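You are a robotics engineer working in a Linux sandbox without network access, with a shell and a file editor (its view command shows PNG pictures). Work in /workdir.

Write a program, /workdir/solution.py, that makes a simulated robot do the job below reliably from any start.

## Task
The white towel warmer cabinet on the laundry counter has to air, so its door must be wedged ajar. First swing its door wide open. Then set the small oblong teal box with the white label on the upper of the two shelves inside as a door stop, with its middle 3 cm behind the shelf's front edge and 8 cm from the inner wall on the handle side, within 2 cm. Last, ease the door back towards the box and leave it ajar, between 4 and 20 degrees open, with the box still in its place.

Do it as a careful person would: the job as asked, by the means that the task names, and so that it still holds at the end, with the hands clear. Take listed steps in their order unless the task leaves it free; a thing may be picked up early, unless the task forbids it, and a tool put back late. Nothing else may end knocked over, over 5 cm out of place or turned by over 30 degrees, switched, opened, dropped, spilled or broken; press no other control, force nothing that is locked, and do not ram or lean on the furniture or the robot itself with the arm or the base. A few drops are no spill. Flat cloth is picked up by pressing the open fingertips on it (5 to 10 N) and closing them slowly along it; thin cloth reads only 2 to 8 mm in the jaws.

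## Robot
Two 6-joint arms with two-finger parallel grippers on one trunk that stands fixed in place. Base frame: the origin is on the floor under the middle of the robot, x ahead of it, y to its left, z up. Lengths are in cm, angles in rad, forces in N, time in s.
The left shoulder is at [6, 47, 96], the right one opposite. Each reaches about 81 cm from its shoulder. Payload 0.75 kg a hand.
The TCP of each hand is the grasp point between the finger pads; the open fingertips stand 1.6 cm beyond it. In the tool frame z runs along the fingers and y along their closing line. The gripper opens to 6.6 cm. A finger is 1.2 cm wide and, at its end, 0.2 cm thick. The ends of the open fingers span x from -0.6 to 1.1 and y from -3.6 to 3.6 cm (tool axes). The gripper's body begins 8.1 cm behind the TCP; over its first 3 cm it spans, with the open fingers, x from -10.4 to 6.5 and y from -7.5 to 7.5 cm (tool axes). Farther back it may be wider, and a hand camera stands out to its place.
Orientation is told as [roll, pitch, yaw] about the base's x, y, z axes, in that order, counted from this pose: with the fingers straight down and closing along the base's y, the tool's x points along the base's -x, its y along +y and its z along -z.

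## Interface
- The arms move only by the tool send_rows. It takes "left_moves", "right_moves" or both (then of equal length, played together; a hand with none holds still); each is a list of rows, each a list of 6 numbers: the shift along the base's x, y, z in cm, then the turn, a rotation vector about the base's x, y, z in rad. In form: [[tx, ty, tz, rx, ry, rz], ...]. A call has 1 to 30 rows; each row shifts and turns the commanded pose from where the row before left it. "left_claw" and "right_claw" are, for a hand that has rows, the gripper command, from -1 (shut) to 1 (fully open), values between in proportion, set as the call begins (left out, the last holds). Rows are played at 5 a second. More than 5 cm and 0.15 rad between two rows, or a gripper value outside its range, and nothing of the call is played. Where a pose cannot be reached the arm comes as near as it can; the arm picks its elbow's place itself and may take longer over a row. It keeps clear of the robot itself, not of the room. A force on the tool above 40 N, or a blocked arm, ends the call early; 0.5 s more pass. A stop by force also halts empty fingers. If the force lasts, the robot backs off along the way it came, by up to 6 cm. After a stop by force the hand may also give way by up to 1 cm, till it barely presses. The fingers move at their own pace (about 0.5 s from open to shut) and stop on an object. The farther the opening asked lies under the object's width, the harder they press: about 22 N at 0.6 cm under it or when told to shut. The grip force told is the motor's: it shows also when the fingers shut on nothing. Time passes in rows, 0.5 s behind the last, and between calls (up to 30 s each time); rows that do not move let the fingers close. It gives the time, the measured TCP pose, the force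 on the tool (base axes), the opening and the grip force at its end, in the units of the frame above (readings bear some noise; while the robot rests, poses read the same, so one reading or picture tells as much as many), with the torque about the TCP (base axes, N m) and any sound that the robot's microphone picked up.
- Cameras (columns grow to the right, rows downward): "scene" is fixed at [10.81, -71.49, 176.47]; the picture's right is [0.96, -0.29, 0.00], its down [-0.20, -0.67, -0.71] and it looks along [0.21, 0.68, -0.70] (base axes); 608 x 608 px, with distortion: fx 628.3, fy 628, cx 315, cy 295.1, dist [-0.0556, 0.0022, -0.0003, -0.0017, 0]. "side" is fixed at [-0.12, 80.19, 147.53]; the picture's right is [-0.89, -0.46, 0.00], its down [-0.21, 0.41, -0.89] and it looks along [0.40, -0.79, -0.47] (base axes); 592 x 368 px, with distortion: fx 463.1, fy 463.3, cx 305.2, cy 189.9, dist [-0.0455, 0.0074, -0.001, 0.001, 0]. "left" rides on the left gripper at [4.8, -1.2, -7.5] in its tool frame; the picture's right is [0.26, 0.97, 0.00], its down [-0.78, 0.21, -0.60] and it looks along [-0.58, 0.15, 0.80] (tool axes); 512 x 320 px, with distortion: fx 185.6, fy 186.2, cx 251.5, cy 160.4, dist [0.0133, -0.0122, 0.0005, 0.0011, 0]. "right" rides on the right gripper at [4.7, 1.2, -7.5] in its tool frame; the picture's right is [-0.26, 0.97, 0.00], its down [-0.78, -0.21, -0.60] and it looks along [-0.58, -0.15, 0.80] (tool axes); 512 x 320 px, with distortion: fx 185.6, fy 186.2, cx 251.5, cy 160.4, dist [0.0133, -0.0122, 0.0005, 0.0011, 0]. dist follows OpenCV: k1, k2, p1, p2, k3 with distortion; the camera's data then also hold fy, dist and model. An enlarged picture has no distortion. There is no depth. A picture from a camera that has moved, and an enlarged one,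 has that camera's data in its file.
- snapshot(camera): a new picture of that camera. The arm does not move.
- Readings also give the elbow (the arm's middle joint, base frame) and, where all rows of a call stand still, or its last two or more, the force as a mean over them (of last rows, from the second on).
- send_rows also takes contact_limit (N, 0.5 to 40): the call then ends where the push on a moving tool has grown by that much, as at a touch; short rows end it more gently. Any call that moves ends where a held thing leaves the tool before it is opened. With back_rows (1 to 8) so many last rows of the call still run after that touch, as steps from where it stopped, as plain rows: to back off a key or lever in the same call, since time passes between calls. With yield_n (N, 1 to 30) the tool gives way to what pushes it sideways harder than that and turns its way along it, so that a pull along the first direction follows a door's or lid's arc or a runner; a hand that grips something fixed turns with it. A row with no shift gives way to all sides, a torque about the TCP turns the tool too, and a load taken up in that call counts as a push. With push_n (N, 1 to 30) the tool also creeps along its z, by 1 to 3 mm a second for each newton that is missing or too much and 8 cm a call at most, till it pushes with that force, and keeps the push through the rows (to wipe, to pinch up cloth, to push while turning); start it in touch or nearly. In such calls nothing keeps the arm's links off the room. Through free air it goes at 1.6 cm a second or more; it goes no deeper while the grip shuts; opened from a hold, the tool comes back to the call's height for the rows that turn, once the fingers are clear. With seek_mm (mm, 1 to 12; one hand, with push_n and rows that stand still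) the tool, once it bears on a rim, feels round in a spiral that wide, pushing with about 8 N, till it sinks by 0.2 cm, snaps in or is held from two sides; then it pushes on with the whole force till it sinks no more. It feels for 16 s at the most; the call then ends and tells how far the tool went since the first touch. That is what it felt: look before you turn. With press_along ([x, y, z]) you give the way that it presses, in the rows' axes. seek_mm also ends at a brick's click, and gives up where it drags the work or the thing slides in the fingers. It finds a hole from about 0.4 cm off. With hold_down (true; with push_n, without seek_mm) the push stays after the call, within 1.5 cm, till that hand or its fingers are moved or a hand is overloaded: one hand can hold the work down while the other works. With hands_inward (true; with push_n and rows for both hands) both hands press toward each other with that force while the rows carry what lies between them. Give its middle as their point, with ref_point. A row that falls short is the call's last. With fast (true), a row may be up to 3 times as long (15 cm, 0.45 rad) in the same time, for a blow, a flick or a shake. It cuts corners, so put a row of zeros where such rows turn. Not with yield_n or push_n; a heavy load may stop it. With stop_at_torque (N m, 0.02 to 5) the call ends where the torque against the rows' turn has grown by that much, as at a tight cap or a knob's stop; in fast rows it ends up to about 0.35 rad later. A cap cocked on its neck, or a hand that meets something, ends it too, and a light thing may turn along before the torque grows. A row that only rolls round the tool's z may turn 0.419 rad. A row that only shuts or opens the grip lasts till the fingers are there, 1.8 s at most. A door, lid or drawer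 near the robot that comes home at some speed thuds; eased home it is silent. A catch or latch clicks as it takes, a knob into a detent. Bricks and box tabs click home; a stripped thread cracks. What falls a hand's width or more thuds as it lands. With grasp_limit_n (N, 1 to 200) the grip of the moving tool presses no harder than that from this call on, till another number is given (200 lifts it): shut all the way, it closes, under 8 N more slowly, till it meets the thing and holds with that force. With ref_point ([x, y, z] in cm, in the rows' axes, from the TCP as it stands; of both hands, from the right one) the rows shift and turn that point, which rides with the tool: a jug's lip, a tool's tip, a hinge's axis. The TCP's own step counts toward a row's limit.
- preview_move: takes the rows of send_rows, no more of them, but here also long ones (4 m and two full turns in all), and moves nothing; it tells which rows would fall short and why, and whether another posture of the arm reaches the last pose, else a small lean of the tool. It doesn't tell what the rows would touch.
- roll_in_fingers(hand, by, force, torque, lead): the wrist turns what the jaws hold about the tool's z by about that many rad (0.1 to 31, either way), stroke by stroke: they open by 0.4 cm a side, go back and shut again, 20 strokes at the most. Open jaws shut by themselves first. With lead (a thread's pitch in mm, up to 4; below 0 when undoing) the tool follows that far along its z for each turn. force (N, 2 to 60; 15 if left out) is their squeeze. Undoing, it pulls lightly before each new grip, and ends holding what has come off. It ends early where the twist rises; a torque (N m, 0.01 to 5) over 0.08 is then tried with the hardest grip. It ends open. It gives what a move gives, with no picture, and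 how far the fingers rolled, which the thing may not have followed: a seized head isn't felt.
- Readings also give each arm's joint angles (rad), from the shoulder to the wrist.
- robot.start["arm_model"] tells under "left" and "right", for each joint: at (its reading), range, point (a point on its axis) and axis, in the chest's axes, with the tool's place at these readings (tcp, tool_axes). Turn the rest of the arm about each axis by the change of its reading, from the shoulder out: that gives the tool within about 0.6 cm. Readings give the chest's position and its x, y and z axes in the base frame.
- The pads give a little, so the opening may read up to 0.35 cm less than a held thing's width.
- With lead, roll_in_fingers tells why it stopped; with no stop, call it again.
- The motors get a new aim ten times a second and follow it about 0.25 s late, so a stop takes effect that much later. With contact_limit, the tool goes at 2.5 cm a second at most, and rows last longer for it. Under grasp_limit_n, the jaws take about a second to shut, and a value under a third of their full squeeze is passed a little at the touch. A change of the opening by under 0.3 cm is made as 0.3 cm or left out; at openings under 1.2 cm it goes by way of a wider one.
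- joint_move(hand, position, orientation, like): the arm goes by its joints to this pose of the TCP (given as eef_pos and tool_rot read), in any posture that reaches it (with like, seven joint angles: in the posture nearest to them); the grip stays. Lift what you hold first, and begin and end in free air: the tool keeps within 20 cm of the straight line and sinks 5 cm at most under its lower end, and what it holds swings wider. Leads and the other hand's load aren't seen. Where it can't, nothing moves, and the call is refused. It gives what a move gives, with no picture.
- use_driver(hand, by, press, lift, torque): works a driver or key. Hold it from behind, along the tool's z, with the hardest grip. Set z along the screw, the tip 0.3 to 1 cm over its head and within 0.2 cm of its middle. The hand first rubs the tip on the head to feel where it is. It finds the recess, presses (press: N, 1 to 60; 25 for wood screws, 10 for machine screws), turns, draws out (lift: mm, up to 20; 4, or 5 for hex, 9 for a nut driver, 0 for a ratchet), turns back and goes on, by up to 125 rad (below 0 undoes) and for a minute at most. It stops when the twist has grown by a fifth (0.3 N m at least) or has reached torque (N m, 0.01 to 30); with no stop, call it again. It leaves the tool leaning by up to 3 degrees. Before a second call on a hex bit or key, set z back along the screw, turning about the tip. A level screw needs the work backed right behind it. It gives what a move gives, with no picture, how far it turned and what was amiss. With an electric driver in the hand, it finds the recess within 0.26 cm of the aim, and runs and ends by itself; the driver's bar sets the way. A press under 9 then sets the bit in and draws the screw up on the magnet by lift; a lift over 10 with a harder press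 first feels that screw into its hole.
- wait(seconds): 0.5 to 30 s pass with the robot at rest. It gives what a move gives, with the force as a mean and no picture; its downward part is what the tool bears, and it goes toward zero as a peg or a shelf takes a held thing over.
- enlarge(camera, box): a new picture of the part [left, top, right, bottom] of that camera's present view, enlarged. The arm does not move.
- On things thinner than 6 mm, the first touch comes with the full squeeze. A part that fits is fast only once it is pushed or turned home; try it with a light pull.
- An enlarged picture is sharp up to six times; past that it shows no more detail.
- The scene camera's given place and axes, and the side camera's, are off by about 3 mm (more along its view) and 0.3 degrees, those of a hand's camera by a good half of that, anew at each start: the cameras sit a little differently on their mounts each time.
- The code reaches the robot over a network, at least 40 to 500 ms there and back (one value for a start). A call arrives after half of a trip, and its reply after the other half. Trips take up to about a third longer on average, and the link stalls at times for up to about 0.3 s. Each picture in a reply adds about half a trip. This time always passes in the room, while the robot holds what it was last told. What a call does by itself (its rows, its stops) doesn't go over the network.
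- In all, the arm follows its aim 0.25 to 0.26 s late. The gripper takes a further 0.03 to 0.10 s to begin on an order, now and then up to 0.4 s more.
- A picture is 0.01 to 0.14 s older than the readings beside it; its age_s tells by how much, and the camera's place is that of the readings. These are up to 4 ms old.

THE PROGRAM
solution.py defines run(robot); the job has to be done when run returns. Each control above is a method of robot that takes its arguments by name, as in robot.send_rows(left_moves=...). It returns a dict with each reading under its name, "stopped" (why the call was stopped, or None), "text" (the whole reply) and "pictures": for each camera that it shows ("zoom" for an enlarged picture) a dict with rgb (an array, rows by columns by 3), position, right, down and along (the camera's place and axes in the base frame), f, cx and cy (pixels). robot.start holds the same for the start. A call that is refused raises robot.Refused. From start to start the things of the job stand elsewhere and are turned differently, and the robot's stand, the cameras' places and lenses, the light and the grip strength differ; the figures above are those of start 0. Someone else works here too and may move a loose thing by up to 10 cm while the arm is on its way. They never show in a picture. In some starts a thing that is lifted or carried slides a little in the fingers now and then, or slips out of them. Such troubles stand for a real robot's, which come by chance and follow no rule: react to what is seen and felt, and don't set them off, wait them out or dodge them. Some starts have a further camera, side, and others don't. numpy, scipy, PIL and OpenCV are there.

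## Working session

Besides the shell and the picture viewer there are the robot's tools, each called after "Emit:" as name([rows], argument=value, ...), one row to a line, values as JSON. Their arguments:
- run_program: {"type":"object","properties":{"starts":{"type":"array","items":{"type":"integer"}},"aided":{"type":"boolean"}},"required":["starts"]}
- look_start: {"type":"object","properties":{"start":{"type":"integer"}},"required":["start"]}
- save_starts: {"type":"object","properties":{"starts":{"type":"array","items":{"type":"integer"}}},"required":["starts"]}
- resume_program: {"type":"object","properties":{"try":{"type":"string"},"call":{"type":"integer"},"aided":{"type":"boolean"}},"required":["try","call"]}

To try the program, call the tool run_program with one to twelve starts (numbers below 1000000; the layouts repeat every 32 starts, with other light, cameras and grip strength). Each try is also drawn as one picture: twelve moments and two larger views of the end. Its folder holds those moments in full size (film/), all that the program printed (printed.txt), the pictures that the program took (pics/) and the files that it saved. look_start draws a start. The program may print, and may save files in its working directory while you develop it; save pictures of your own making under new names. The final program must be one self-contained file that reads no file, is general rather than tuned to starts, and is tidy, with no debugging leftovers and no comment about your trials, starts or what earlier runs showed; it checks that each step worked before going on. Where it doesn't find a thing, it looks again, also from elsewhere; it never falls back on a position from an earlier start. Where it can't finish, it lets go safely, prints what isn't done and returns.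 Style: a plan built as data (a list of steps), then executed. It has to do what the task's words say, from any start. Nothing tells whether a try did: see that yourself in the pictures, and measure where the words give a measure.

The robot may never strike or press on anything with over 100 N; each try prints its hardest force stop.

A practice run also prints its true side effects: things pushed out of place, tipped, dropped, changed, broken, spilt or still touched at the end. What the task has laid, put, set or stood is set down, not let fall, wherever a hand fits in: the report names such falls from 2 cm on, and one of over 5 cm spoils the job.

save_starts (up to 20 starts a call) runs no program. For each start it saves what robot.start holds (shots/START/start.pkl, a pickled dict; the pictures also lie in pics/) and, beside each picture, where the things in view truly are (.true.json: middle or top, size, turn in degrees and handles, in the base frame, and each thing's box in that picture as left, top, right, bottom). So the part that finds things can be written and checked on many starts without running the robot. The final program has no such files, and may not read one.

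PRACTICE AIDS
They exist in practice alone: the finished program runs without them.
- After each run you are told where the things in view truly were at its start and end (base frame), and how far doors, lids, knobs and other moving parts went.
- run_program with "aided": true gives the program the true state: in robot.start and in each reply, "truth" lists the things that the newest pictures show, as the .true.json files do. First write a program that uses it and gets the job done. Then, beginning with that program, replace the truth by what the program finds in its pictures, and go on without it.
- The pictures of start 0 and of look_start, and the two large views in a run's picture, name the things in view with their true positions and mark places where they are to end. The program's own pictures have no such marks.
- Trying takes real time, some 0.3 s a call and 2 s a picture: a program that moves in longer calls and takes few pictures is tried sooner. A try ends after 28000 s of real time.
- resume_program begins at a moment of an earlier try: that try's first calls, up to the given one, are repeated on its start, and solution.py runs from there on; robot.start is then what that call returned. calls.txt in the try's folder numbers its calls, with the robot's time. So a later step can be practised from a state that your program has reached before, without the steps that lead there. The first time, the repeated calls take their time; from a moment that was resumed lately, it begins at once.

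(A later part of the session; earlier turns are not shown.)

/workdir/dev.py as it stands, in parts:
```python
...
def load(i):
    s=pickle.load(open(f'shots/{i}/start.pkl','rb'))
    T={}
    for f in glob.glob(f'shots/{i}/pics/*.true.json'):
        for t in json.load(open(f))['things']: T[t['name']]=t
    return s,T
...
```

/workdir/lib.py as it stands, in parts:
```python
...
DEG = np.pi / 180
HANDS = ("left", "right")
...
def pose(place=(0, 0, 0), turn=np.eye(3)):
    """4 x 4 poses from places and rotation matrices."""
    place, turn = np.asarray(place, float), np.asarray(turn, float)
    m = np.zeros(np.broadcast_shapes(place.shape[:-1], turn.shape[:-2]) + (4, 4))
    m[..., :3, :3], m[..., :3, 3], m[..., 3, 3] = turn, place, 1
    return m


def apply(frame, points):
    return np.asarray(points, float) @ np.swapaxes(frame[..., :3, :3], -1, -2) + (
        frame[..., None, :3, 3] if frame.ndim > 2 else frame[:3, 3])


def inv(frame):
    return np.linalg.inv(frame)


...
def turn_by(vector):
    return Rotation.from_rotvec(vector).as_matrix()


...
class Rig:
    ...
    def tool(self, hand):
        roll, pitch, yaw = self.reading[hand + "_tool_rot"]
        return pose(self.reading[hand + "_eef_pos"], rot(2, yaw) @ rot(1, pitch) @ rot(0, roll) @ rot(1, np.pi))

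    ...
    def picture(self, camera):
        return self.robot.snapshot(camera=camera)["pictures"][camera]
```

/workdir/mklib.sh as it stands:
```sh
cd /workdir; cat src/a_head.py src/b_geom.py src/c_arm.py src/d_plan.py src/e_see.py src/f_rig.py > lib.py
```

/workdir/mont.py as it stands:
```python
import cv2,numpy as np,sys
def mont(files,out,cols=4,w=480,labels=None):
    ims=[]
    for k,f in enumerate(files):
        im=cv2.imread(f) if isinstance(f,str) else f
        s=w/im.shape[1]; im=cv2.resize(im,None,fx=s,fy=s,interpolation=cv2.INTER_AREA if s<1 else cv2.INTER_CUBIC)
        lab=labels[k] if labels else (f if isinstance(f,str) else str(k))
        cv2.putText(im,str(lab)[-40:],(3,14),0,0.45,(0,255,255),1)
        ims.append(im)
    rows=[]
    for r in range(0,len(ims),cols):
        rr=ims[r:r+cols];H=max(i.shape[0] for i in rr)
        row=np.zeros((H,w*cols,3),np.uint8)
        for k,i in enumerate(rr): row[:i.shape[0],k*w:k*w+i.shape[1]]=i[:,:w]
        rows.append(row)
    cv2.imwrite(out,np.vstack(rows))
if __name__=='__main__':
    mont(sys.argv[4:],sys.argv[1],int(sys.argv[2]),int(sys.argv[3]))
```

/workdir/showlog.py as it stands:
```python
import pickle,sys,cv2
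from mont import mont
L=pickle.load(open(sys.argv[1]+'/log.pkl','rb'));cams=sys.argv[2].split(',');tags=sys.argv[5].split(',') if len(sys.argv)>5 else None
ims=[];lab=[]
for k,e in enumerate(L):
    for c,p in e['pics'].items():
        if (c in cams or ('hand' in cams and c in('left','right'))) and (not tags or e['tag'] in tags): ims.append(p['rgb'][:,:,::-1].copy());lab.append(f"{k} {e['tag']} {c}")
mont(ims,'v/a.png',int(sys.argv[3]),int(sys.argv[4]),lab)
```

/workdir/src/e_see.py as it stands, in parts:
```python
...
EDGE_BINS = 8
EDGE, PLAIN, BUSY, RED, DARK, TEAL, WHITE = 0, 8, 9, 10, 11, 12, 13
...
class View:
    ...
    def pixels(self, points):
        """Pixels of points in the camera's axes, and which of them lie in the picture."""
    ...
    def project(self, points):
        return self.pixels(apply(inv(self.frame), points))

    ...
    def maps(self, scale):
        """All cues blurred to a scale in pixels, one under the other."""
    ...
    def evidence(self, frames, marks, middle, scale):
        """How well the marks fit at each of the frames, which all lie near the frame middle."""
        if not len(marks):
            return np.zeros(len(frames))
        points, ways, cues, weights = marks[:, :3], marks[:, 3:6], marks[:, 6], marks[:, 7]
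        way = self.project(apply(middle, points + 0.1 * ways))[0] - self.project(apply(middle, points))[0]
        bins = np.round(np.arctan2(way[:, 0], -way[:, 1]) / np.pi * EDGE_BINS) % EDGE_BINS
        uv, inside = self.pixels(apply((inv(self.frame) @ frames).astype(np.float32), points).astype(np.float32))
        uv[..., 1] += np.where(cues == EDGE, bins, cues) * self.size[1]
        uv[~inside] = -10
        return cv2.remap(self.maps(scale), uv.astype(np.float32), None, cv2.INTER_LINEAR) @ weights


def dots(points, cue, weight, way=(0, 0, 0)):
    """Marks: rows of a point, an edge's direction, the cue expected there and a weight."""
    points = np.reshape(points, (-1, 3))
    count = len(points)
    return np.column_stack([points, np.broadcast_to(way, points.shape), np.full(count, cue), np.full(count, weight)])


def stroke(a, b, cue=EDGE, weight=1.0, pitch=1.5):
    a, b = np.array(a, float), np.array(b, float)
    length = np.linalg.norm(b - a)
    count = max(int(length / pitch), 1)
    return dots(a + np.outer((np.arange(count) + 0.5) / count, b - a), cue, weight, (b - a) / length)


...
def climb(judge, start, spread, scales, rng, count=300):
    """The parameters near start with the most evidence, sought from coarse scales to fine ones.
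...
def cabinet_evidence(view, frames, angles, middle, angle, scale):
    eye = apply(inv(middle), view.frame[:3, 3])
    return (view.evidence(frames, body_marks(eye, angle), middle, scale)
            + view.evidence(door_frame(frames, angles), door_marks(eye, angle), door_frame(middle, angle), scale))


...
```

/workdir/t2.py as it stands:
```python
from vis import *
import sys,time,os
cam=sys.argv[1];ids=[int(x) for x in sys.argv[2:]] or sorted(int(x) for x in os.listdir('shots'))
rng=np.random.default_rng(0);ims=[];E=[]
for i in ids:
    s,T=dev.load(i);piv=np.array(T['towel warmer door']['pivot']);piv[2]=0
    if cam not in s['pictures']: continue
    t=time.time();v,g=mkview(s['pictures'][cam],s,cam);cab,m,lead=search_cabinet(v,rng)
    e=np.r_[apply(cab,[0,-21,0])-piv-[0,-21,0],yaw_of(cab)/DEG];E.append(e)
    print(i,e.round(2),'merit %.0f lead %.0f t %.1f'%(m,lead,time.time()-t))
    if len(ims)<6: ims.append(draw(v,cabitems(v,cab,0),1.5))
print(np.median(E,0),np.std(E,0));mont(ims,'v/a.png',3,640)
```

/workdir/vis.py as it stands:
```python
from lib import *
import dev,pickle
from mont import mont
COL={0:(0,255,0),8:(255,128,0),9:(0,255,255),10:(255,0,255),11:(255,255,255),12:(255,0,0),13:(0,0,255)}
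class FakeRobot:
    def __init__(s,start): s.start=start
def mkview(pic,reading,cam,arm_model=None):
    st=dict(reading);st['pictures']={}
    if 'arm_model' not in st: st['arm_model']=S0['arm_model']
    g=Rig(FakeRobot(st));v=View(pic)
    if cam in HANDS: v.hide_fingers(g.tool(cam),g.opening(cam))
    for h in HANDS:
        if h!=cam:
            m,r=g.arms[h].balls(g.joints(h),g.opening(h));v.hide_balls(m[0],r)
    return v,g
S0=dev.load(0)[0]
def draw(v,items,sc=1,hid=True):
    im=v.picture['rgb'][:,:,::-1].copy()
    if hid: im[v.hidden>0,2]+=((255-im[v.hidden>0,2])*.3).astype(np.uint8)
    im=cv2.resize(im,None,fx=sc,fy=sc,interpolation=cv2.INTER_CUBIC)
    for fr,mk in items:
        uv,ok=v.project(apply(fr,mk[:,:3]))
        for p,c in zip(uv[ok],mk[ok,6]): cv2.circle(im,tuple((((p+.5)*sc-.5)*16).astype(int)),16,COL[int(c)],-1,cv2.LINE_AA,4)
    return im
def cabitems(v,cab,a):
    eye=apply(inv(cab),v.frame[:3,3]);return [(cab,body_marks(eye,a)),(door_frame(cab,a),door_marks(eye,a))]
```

View /workdir/v/a.png

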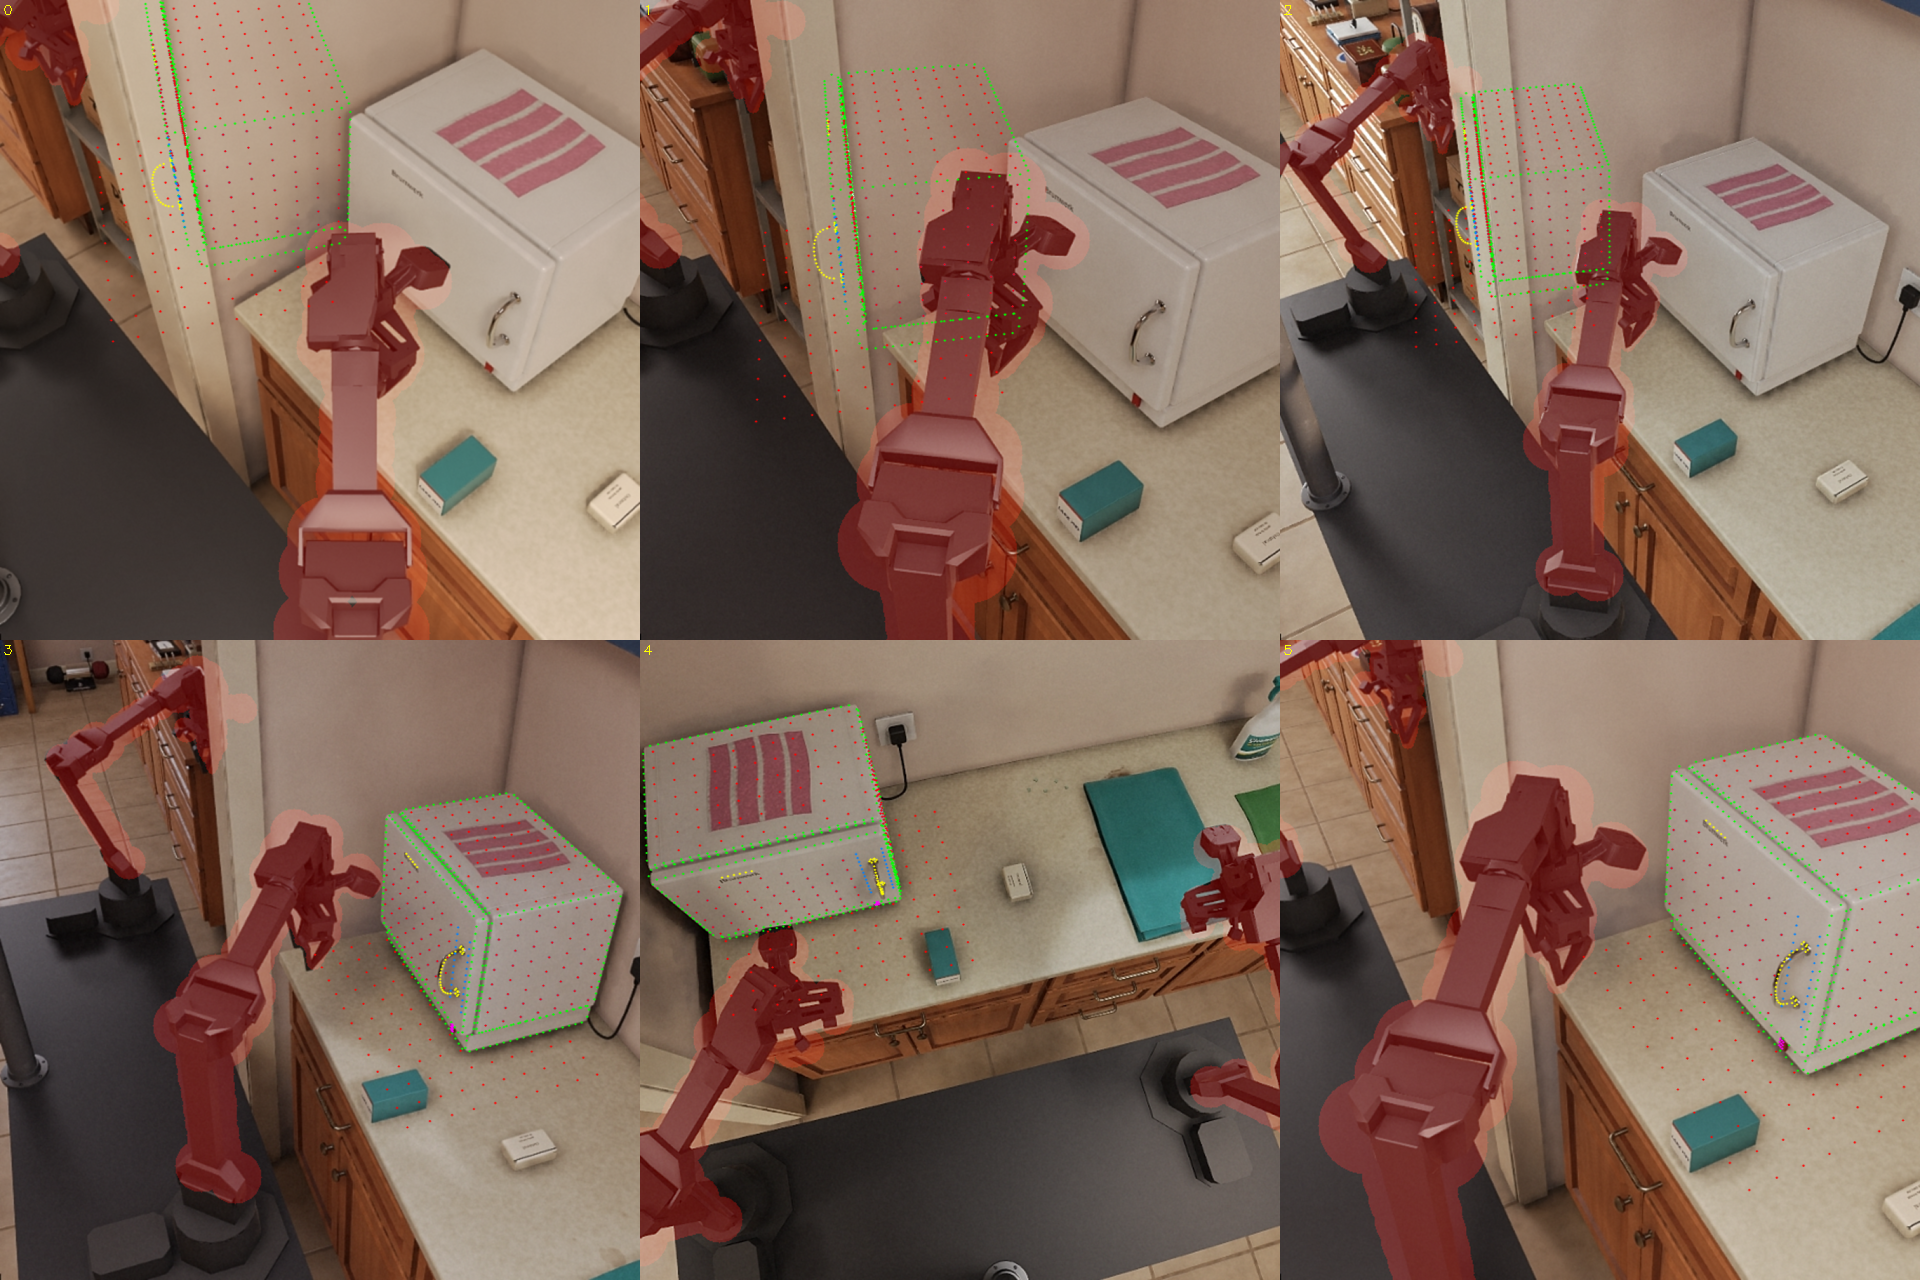

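```bash
cd /workdir && python3 - <<'E'
s=open('src/e_see.py').read()
old=s[s.index("        points, ways, cues, weights = marks"):s.index("def dots(")]
new='''        points, ways, cues, weights = marks[:, :3], marks[:, 3:6], marks[:, 6], marks[:, 7]
        places = self.project(apply(middle, points))[0]
        way = self.project(apply(middle, points + ways))[0] - places
        bins = np.round(np.arctan2(way[:, 0], -way[:, 1]) / np.pi * EDGE_BINS) % EDGE_BINS
        edges = cues == EDGE
        weights[edges] / crowding(places[edges], way[edges], scale)
        uv, inside = self.pixels(apply((inv(self.frame) @ frames).astype(np.float32), points).astype(np.float32))
        uv[..., 1] += np.where(edges, bins, cues) * self.size[1]
        uv[~inside] = -10
        return cv2.remap(self.maps(scale), uv.astype(np.float32), None, cv2.INTER_LINEAR) @ weights


def crowding(places, ways, scale):
    """For each edge mark, how many such marks lie on the same stretch of a line in the picture."""
    places, ways = (np.ascontiguousarray(a, np.float32).view(np.complex64) for a in (places, ways))
    lengths = np.abs(ways) + 1e-6
    apart = (places.T - places) * np.conj(ways) / lengths
    near = (1 - np.abs(apart.real) / np.maximum(lengths, 2)).clip(0) * (1 - np.abs(apart.imag) / (2.5 * scale)).clip(0)
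    return near.sum(1)


'''
new=new.replace("        weights[edges] / crowding(places[edges], way[edges], scale)\n","        weights = weights.copy()\n        weights[edges] /= crowding(places[edges], way[edges], scale)\n")
s=s.replace(old,new)
s=s.replace("cue, weight, (b - a) / length)","cue, weight, (b - a) / count)")
s=s.replace("""    length = np.linalg.norm(b - a)
    count = max(int(length / pitch), 1)""","""    count = max(int(np.linalg.norm(b - a) / pitch), 1)""")
s=s.replace("an edge's direction","the step to the next on an edge")
open('src/e_see.py','w').write(s)
E
sh mklib.sh; python3 t2.py scene; python3 t2.py side
```

```text
0 [-0.06 -0.6   0.7   0.13] merit 204 lead 204 t 1.4
1 [-0.08  0.25  0.89 -0.34] merit 173 lead 173 t 1.4
2 [ 0.03 -0.75  0.16 -0.51] merit 171 lead 171 t 1.3
3 [-0.85 -0.29  0.26  0.77] merit 147 lead 147 t 1.3
4 [ 0.19 -0.18  1.23  0.17] merit 136 lead 136 t 1.3
5 [-0.19 -0.4   0.76  0.09] merit 173 lead 173 t 1.4
6 [ 0.49 -0.02  0.49 -0.56] merit 149 lead 149 t 1.4
7 [-0.2   0.15  0.6   0.36] merit 110 lead 50 t 1.0
8 [ 0.32 -0.22  0.08 -0.68] merit 92 lead 40 t 0.8
9 [ 0.74  0.22  1.17 -0.13] merit 176 lead 101 t 1.1
10 [ 0.36 -0.31  0.31 -0.95] merit 135 lead 135 t 1.3
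11 [-0.58 -0.83 -0.41 -0.47] merit 194 lead 194 t 1.3
12 [ 0.06  0.33 -0.64 -0.01] merit 154 lead 95 t 1.1
13 [-1.79 -0.7   0.54 -0.25] merit 203 lead 203 t 1.3
14 [-0.41 -0.    0.26 -0.61] merit 153 lead 153 t 1.2
15 [-0.5   0.13 -0.2  -0.67] merit 151 lead 151 t 1.4
16 [ 0.26  1.18  1.03 -0.46] merit 118 lead 118 t 1.4
17 [ 0.24 -0.06  0.47 -0.63] merit 158 lead 158 t 1.3
18 [-0.11  0.22  0.38 -0.49] merit 138 lead 138 t 1.2
19 [-0.06 -0.44  0.77 -0.38] merit 188 lead 188 t 1.2
20 [-0.76  0.31 -0.29  0.05] merit 151 lead 151 t 0.9
21 [-0.21  0.06  0.25 -0.07] merit 179 lead 179 t 1.2
22 [-0.5  -0.74  0.56 -0.52] merit 209 lead 209 t 1.2
23 [-0.09  0.23  0.01 -0.06] merit 156 lead 156 t 0.9
24 [ 0.18  0.11  0.84 -0.46] merit 144 lead 144 t 1.2
25 [-0.01  0.08  0.72 -0.65] merit 142 lead 142 t 1.2
26 [-0.14 -0.77 -0.35  0.22] merit 117 lead 117 t 1.1
27 [ 0.26  0.15  0.8  -0.14] merit 155 lead 93 t 0.9
28 [-0.27 -0.04  0.35 -0.41] merit 168 lead 168 t 1.2
29 [ 0.51 -0.02  0.71  0.9 ] merit 176 lead 70 t 0.9
30 [-0.56 -0.32  0.87 -0.21] merit 169 lead 169 t 1.3
31 [ 0.1  -0.91  0.55 -0.1 ] merit 171 lead 88 t 1.2
[-0.06953305 -0.02632288  0.51493209 -0.29589498] [0.47555474 0.43674037 0.45636823 0.41022497]
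0 [ 0.35  0.18  0.11 -0.41] merit 92 lead 44 t 0.7
1 [-0.88 -1.68 -0.27  0.09] merit 161 lead 161 t 1.1
2 [ 0.76  0.73 -0.05 -1.  ] merit 139 lead 45 t 1.1
3 [-0.34  0.17  0.56 -0.57] merit 176 lead 176 t 1.2
4 [0.49 0.25 0.52 0.24] merit 149 lead 149 t 1.1
5 [ 0.64 -0.06  0.25  0.2 ] merit 110 lead 37 t 0.8
6 [ 1.02 -0.2  -0.08  0.74] merit 159 lead 159 t 1.2
7 [ 0.18 -0.79  0.35  0.13] merit 143 lead 143 t 1.3
8 [ 1.36 -1.18 -0.01 -0.79] merit 105 lead 12 t 0.8
9 [ 0.87  0.1  -0.06 -0.68] merit 77 lead 28 t 0.7
10 [0.42 0.12 0.28 0.51] merit 158 lead 158 t 1.2
11 [-0.02 -0.28  0.39 -0.09] merit 170 lead 170 t 1.1
12 [ 0.07  0.17  0.24 -0.48] merit 149 lead 149 t 1.3
13 [-0.09  0.44  0.21 -0.5 ] merit 168 lead 168 t 1.2
14 [ 0.95  1.    0.13 -0.81] merit 139 lead 139 t 1.3
15 [ 0.33 -0.07  0.54 -0.15] merit 170 lead 170 t 1.3
16 [ 0.48 -0.15  0.26 -0.63] merit 177 lead 177 t 1.3
17 [ 0.36 -0.5   0.1  -0.07] merit 184 lead 184 t 1.3
18 [-0.12 -0.09  0.45 -0.21] merit 177 lead 177 t 1.2
19 [-0.35 -0.1  -0.03  0.26] merit 168 lead 168 t 1.1
20 [-0.26  0.1   0.68 -0.61] merit 179 lead 179 t 1.2
21 [-0.14 -0.    0.17  0.33] merit 156 lead 156 t 1.1
22 [ 0.13  0.1  -0.02 -0.43] merit 102 lead 31 t 0.7
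23 [-0.18 -0.22  0.63 -0.7 ] merit 178 lead 80 t 1.1
24 [-0.27 -0.05  0.25 -0.31] merit 185 lead 185 t 1.1
25 [ 0.34 -0.3   0.37  0.26] merit 147 lead 147 t 1.1
26 [ 0.38 -0.18  0.58 -0.11] merit 191 lead 191 t 1.2
27 [ 1.16  1.04 -0.02 -1.64] merit 141 lead 141 t 1.2
28 [-0.34 -0.37  0.41 -0.3 ] merit 174 lead 174 t 1.5
29 [ 2.04 -2.12  0.08  0.33] merit 72 lead 9 t 1.0
30 [ 0.14 -0.48  0.62 -0.52] merit 207 lead 207 t 1.4
31 [ 0.84 -0.56  0.21 -0.85] merit 103 lead 50 t 0.8
[ 0.33540012 -0.08257217  0.24551913 -0.30217342] [0.58882685 0.6336213  0.2421346  0.49934397]
```

```bash
cd /workdir && cat >> src/e_see.py <<'E'
def drift_about(tool, parameters):
    """Motions that take the tool as read to the true one, from rows of a shift and a turn."""
    return pose(tool[:3, 3] + parameters[..., :3], turn_by(parameters[..., 3:6])) @ pose(-tool[:3, 3])


def fit_drift(view, tool, drift, cabinet, angle, door_spread, rng):
    """How the hand truly lies off its reading, judged by the cabinet in its camera."""
    def judge(tries, middle, scale):
        return cabinet_evidence(view, inv(drift_about(tool, tries)) @ cabinet, tries[:, 6],
                                inv(drift_about(tool, middle)) @ cabinet, middle[6], scale)

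    fits = [climb(judge, np.r_[drift, angle], [0.9] * 3 + [3 * DEG] * 3 + [door_spread], scales, rng)
            for scales in ((7, 5, 3.5, 2.5, 1.5), (4, 3, 2, 1.5))]
    return max(fits, key=lambda fit: fit[1])


E
sh mklib.sh; cat > t3.py <<'E'
from vis import *
import sys,time
np.set_printoptions(suppress=True,linewidth=200)
tags=sys.argv[1].split(',');ims=[];lab=[];rng=np.random.default_rng(0)
for r in sys.argv[2:]:
  L=pickle.load(open(r+'/log.pkl','rb'))
  for k,e in enumerate(L):
    if e['tag'] not in tags: continue
    for h in HANDS:
        if h not in e['pics']: continue
        T=e['truth'];piv=np.array(T['towel warmer door']['pivot']);piv[2]=0;cab=pose(piv);a=T['towel warmer door']['now']*DEG
        t=time.time();v,g=mkview(e['pics'][h],e['reading'],h)
        p,m=fit_drift(v,g.tool(h),np.zeros(6),cab,a,0.0,rng)
        print(r[-8:],k,e['tag'].ljust(9),p[:3].round(2),(p[3:]/DEG).round(1),'merit %.0f t %.1f'%(m,time.time()-t))
        ims.append(draw(v,cabitems(v,inv(drift_about(g.tool(h),p))@cab,p[6]),1.9));lab.append(e['tag'])
mont(ims[:8],'v/a.png',2,972,lab)
E
python3 t3.py far,near,at,released runs/005_start26 runs/005_start0; cp v/a.png v/b.png;  python3 t3.py "inside,inside2,back,check" runs/005_start26 runs/005_start0
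```

```text
_start26 0 far       [0.19 0.86 0.86] [-1.1 -0.2  1.1  0. ] merit 88 t 0.5
_start26 1 near      [-0.59  1.23 -0.02] [-1.4 -3.1  1.2  0. ] merit 75 t 0.5
_start26 2 at        [-0.48  1.1   0.3 ] [-1.5 -1.7  1.4  0. ] merit 52 t 0.4
_start26 5 released  [-0.19  1.16  1.18] [ 0.7 -2.5  1.9 25.7] merit 63 t 0.4
5_start0 0 far       [-0.48 -0.61  1.48] [ 2.4 -3.1 -1.4  0. ] merit 90 t 0.4
5_start0 1 near      [-0.38 -1.    1.57] [ 3.3 -2.3 -1.3  0. ] merit 68 t 0.4
5_start0 2 at        [-1.01 -1.14  1.28] [ 3.7  1.  -0.6  0. ] merit 50 t 0.5
5_start0 5 released  [-1.17  1.89 -0.35] [ 1.4 -1.4 -1.2 74. ] merit 53 t 0.4
_start26 9 inside    [-0.29  0.94  1.22] [ 0.2 -2.8  2.  97.3] merit 82 t 0.6
_start26 10 inside2   [-0.48  1.49  1.1 ] [-0.5 -2.3  1.9 97.3] merit 50 t 0.6
_start26 21 back      [-0.93  1.7   1.26] [-0.6 -2.1  1.8 97.3] merit 46 t 0.6
_start26 22 check     [-0.05  0.88  1.86] [ 0.4 -1.5  1.5 97.3] merit 96 t 0.6
5_start0 9 inside    [-0.58 -1.05  1.4 ] [ 2.5 -4.  -2.8 97.7] merit 124 t 0.6
5_start0 10 inside2   [-0.82 -1.39  1.26] [ 3.1 -3.7 -2.9 97.7] merit 58 t 0.6
5_start0 21 back      [-1.95 -0.8   0.81] [ 3.2 -2.4 -2.2 97.7] merit 48 t 0.6
5_start0 22 check     [-0.61 -1.01  1.34] [ 2.5 -4.4 -1.7 97.7] merit 119 t 0.6
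```

View /workdir/v/b.png

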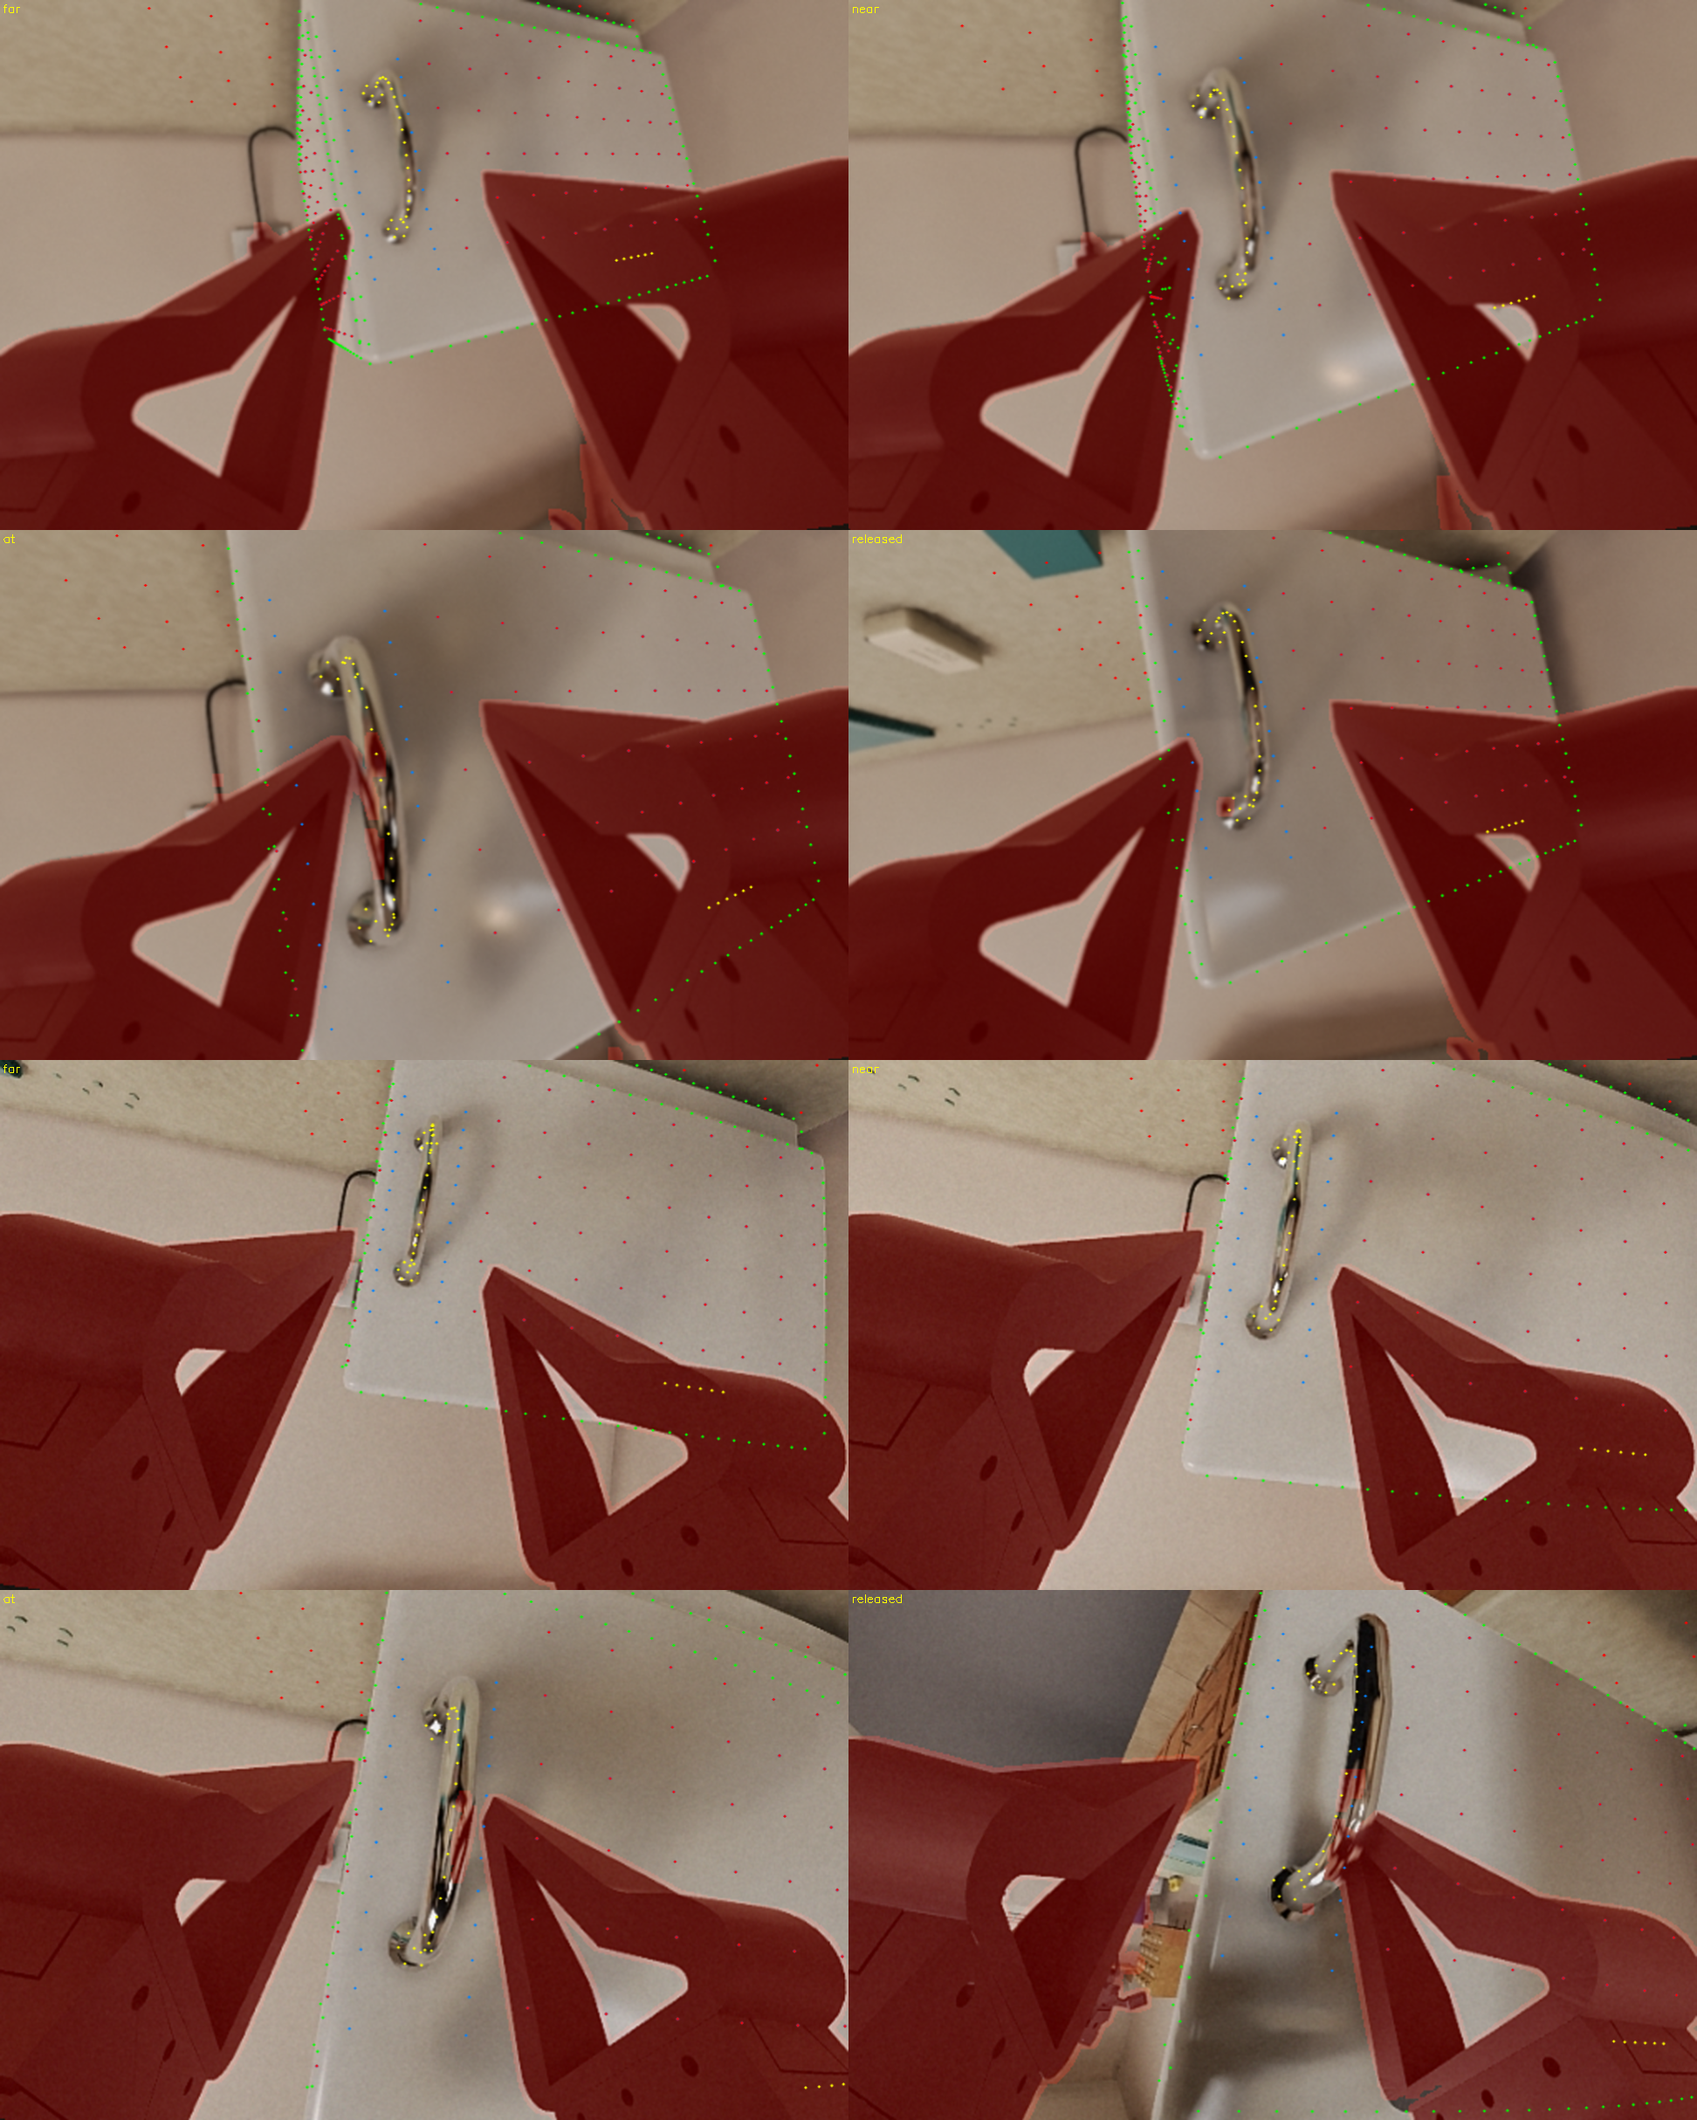

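View /workdir/v/a.png

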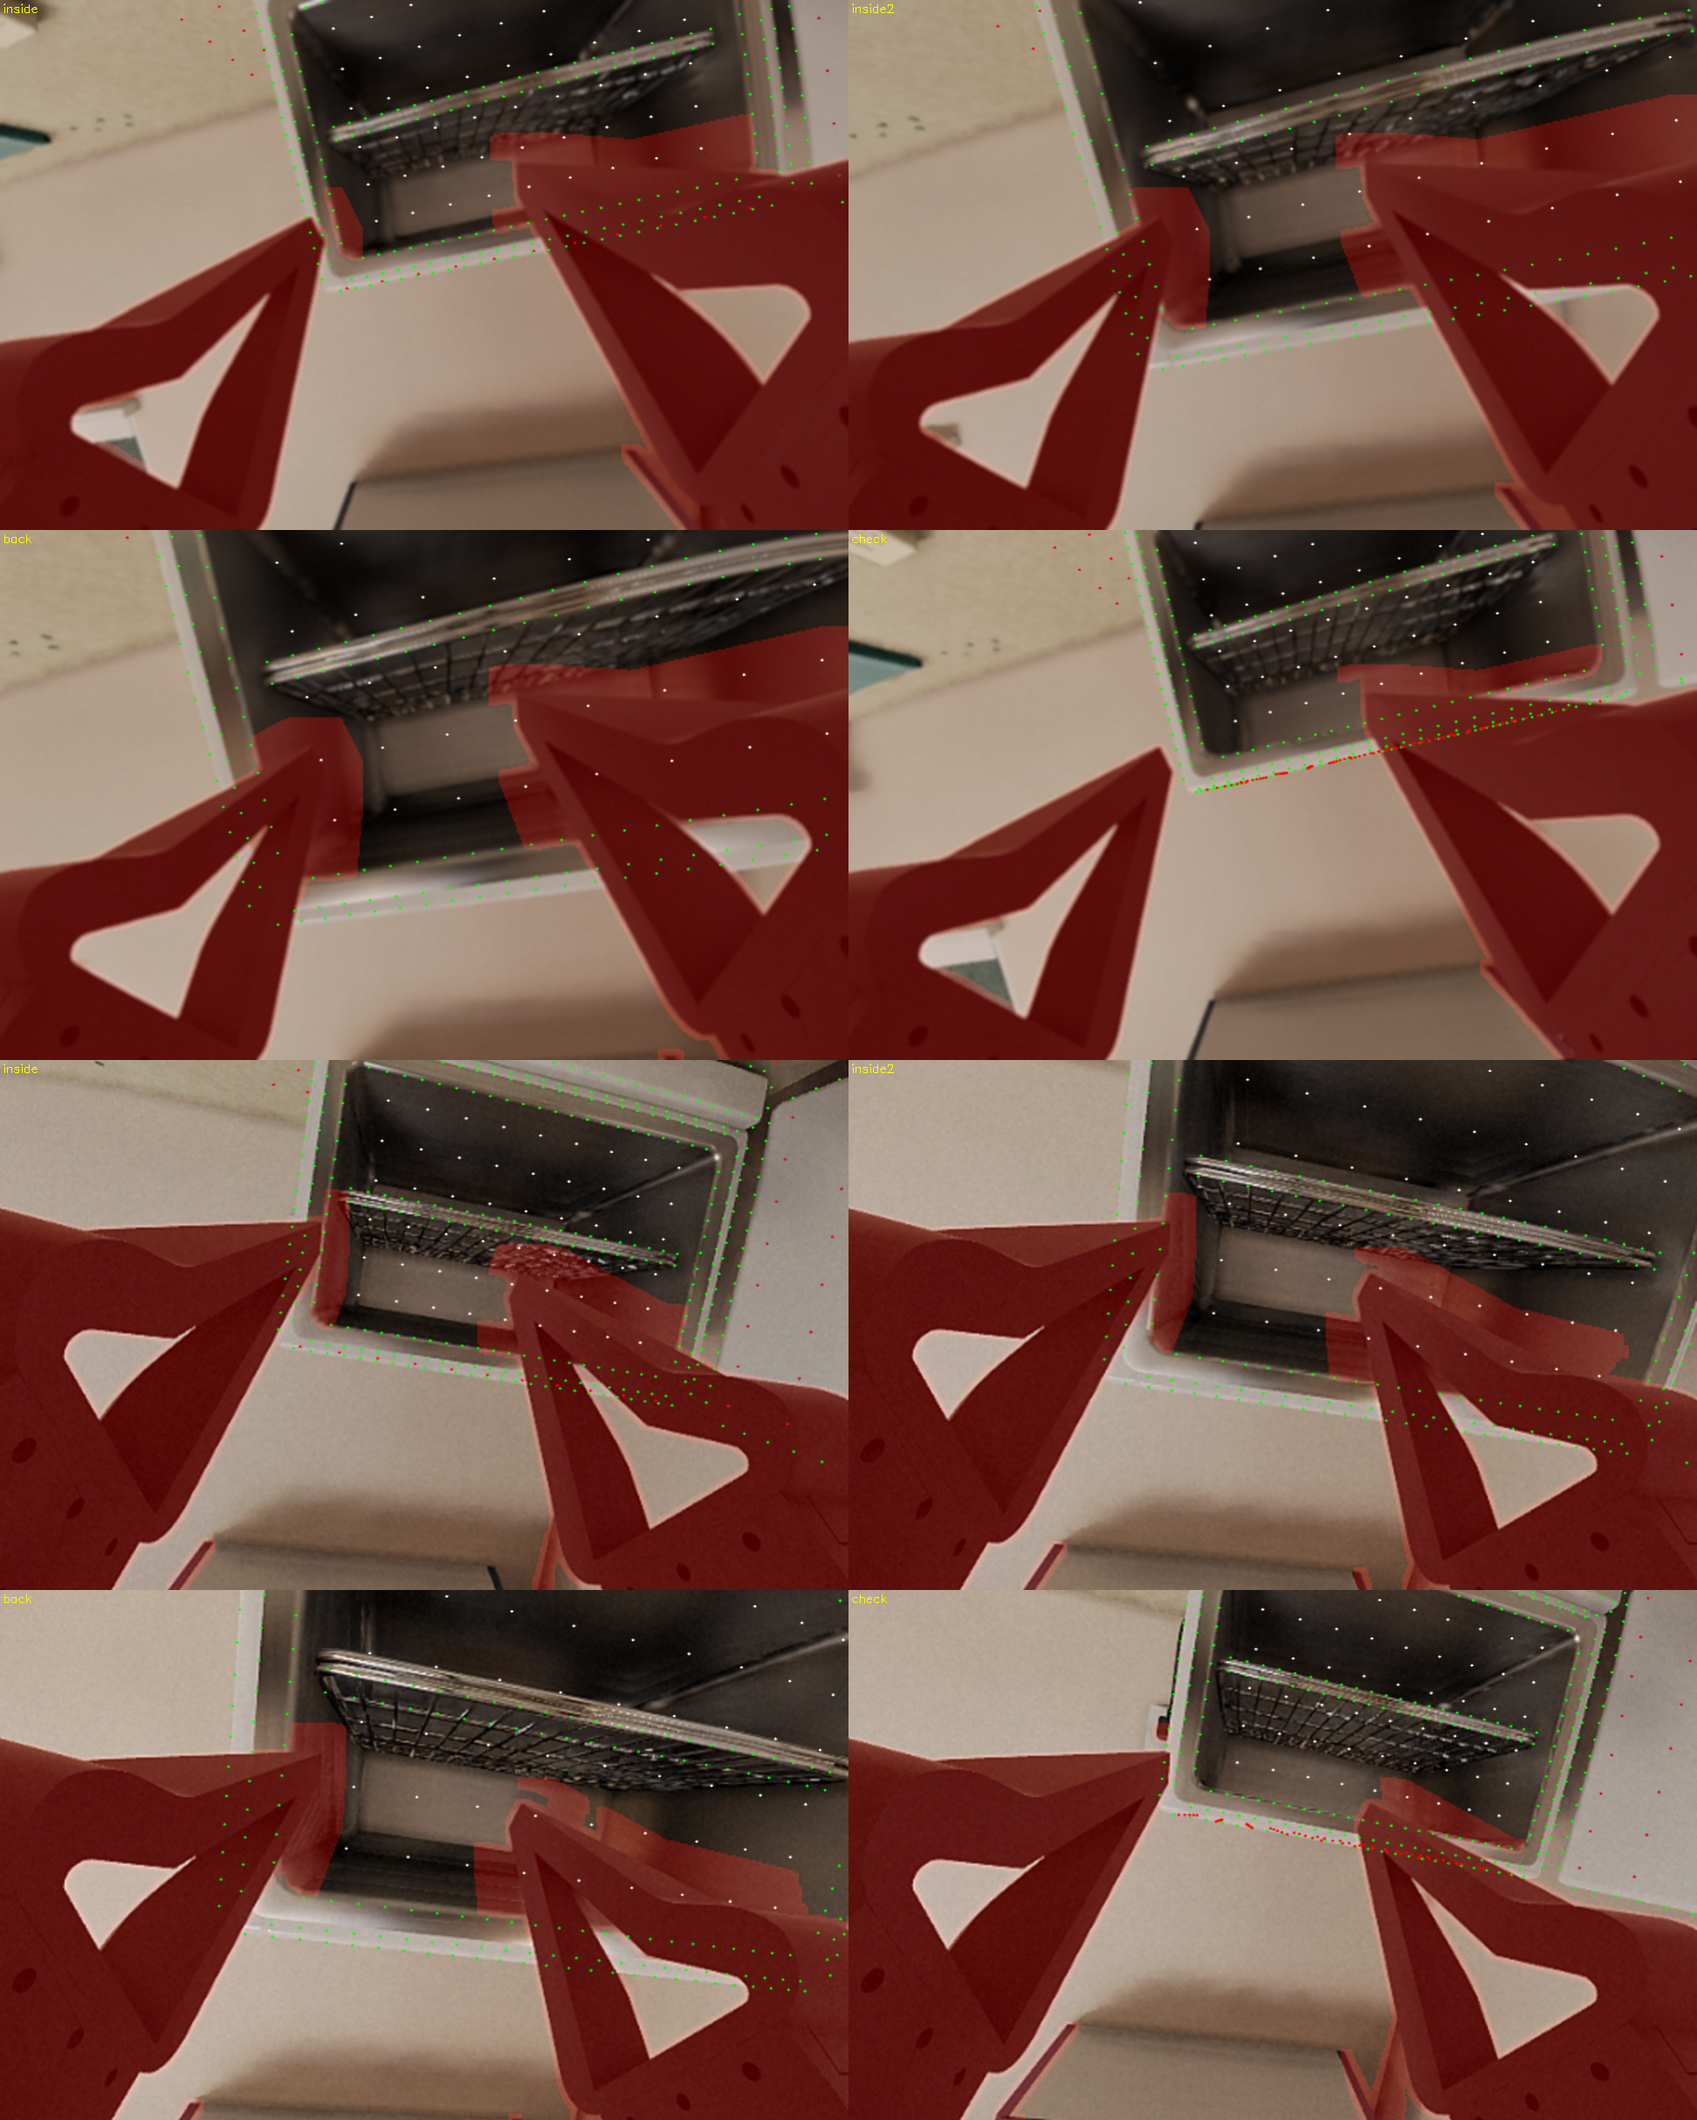

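```bash
cd /workdir && cat > t4.py <<'E'
import lib
from vis import *
np.set_printoptions(suppress=True,linewidth=200)
V=[]
for i in range(32):
    s,T=dev.load(i);piv=np.array(T['towel warmer door']['pivot']);piv[2]=0
    for cam in ('scene','side'):
        v,g=mkview(s['pictures'][cam],s,cam);m=v.maps(1.6);v.cues=[];v.blurred={1.6:m};v.rgb=None;v.picture=dict(v.picture,rgb=None)
        if (i+(cam=='side'))%3!=0 : V.append((v,pose(piv)))
def total(): return np.mean([lib.cabinet_evidence(v,c[None],0.0,c,0.0,1.6)[0] for v,c in V])
for it in range(2):
  for name in ('DOOR','BODY','PLINTH'):
    for a in (0,1):
        for b in range(3):
            base=np.array(getattr(lib,name));r=[];ds=np.arange(-.9,.91,.3)
            for d in ds:
                x=base.copy();x[a,b]+=d;setattr(lib,name,x);r.append(total())
            r=np.array(r);x=base.copy()
            if r.max()-r[3]>0.3: x[a,b]+=ds[r.argmax()]
            setattr(lib,name,x)
            print(name,a,b,round(base[a,b],2),(r-r[3]).round(1))
  print(lib.DOOR,lib.BODY,lib.PLINTH,total())
E
python3 t4.py
```

```text
DOOR 0 0 0.0 [-34.1 -31.3  -1.5   0.   -0.5  -3.   -6.8]
DOOR 0 1 -41.8 [-5.  -2.4 -0.2  0.   0.1 -1.  -2.6]
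DOOR 0 2 86.9 [-2.7 -2.7 -2.3  0.   1.6  1.2 -1. ]
DOOR 1 0 2.8 [-3.3 -1.   1.7  0.  -0.5 -1.2 -4.7]
DOOR 1 1 0.0 [-3.9 -2.1 -0.5  0.   0.7 -0.8 -2.3]
DOOR 1 2 114.9 [-1.8 -0.7 -0.8  0.  -1.1 -2.  -2.4]
BODY 0 0 3.0 [-3.7 -3.5 -1.7  0.   1.4  3.5  2.2]
BODY 0 1 -41.8 [-3.9 -1.5  0.   0.  -1.5 -4.1 -6.1]
BODY 0 2 86.9 [-0.6  0.1  0.2  0.   0.1 -0.1 -0.5]
BODY 1 0 30.0 [-4.1 -2.7 -1.6  0.   2.   3.7  4.4]
BODY 1 1 0.2 [-2.3 -1.7 -1.   0.   0.8  0.3 -0.3]
BODY 1 2 114.9 [-12.3  -8.3  -3.    0.   -1.6  -5.9 -11.3]
PLINTH 0 0 1.5 [-2.5  0.   0.2  0.  -0.4 -1.  -2. ]
PLINTH 0 1 -41.3 [-0.1  0.1  0.2  0.  -0.9 -2.3 -3.6]
PLINTH 0 2 82.2 [-1.2 -0.6 -0.2  0.  -0.5 -2.4 -5.3]
PLINTH 1 0 29.5 [-0.3 -0.3 -0.3  0.   0.1  0.1  0.1]
PLINTH 1 1 -0.3 [-0.   0.   0.   0.   0.3  0.1 -0.1]
PLINTH 1 2 86.9 [ 0.3  0.5  0.5  0.  -0.1 -0.   0. ]
[[  0.  -41.8  87.2]
 [  2.5   0.3 114.9]] [[  3.6 -41.8  86.9]
 [ 30.9   0.5 114.9]] [[  1.5 -41.3  82.2]
 [ 29.5  -0.3  86.3]] 141.98751388813142
DOOR 0 0 0.0 [-34.8 -31.7  -1.6   0.   -1.   -4.9 -10.4]
DOOR 0 1 -41.8 [-5.3 -3.3 -0.8  0.  -1.8 -3.7 -4.7]
DOOR 0 2 87.2 [-4.5 -3.8 -1.3  0.  -0.8 -3.2 -7.1]
DOOR 1 0 2.5 [-8.1 -5.8 -3.3  0.  -0.9 -1.7 -6.7]
DOOR 1 1 0.3 [-2.7 -1.2 -0.7  0.  -1.2 -3.2 -4.4]
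DOOR 1 2 114.9 [-2.5 -1.6 -1.5  0.  -0.3 -1.9 -3.5]
BODY 0 0 3.6 [-5.7 -3.5 -2.1  0.  -1.8 -2.4 -3.9]
BODY 0 1 -41.8 [-7.3 -5.1 -2.3  0.  -0.3 -2.9 -5.9]
BODY 0 2 86.9 [-0.3 -0.7 -0.4  0.   0.2 -0.3 -1. ]
BODY 1 0 30.9 [-4.5 -2.6 -0.8  0.  -1.  -2.2 -3.5]
BODY 1 1 0.5 [-2.5 -1.8 -0.8  0.  -0.6 -1.1 -1.7]
BODY 1 2 114.9 [-12.3  -8.3  -3.    0.   -1.6  -5.9 -11.3]
PLINTH 0 0 1.5 [-3.1 -0.5 -0.2  0.  -0.  -0.4 -1.6]
PLINTH 0 1 -41.3 [-0.2  0.1  0.1  0.  -1.1 -3.  -4.4]
PLINTH 0 2 82.2 [-1.4 -0.6 -0.2  0.  -0.5 -2.6 -5.4]
PLINTH 1 0 29.5 [-0.4 -0.3 -0.3  0.   0.1  0.1  0.1]
PLINTH 1 1 -0.3 [-0.   0.   0.   0.   0.3  0.1 -0.1]
PLINTH 1 2 86.3 [-0.1 -0.1  0.   0.  -0.  -0.5 -0.6]
[[  0.  -41.8  87.2]
 [  2.5   0.3 114.9]] [[  3.6 -41.8  86.9]
 [ 30.9   0.5 114.9]] [[  1.5 -41.3  82.2]
 [ 29.5  -0.3  86.3]] 141.98751388813142
```

```bash
cd /workdir && sed -i 's/^DOOR = .*/DOOR = ((0.0, -41.8, 87.1), (2.6, 0.2, 114.9))/; s/^BODY = .*/BODY = ((3.3, -41.8, 86.9), (30.9, 0.3, 114.9))/' src/a_head.py && python3 showlog.py runs/005_start0 hand 2 900 "box high,box 10,box 6,box 0,gripped,lifted"
```

```text
(no output)
```

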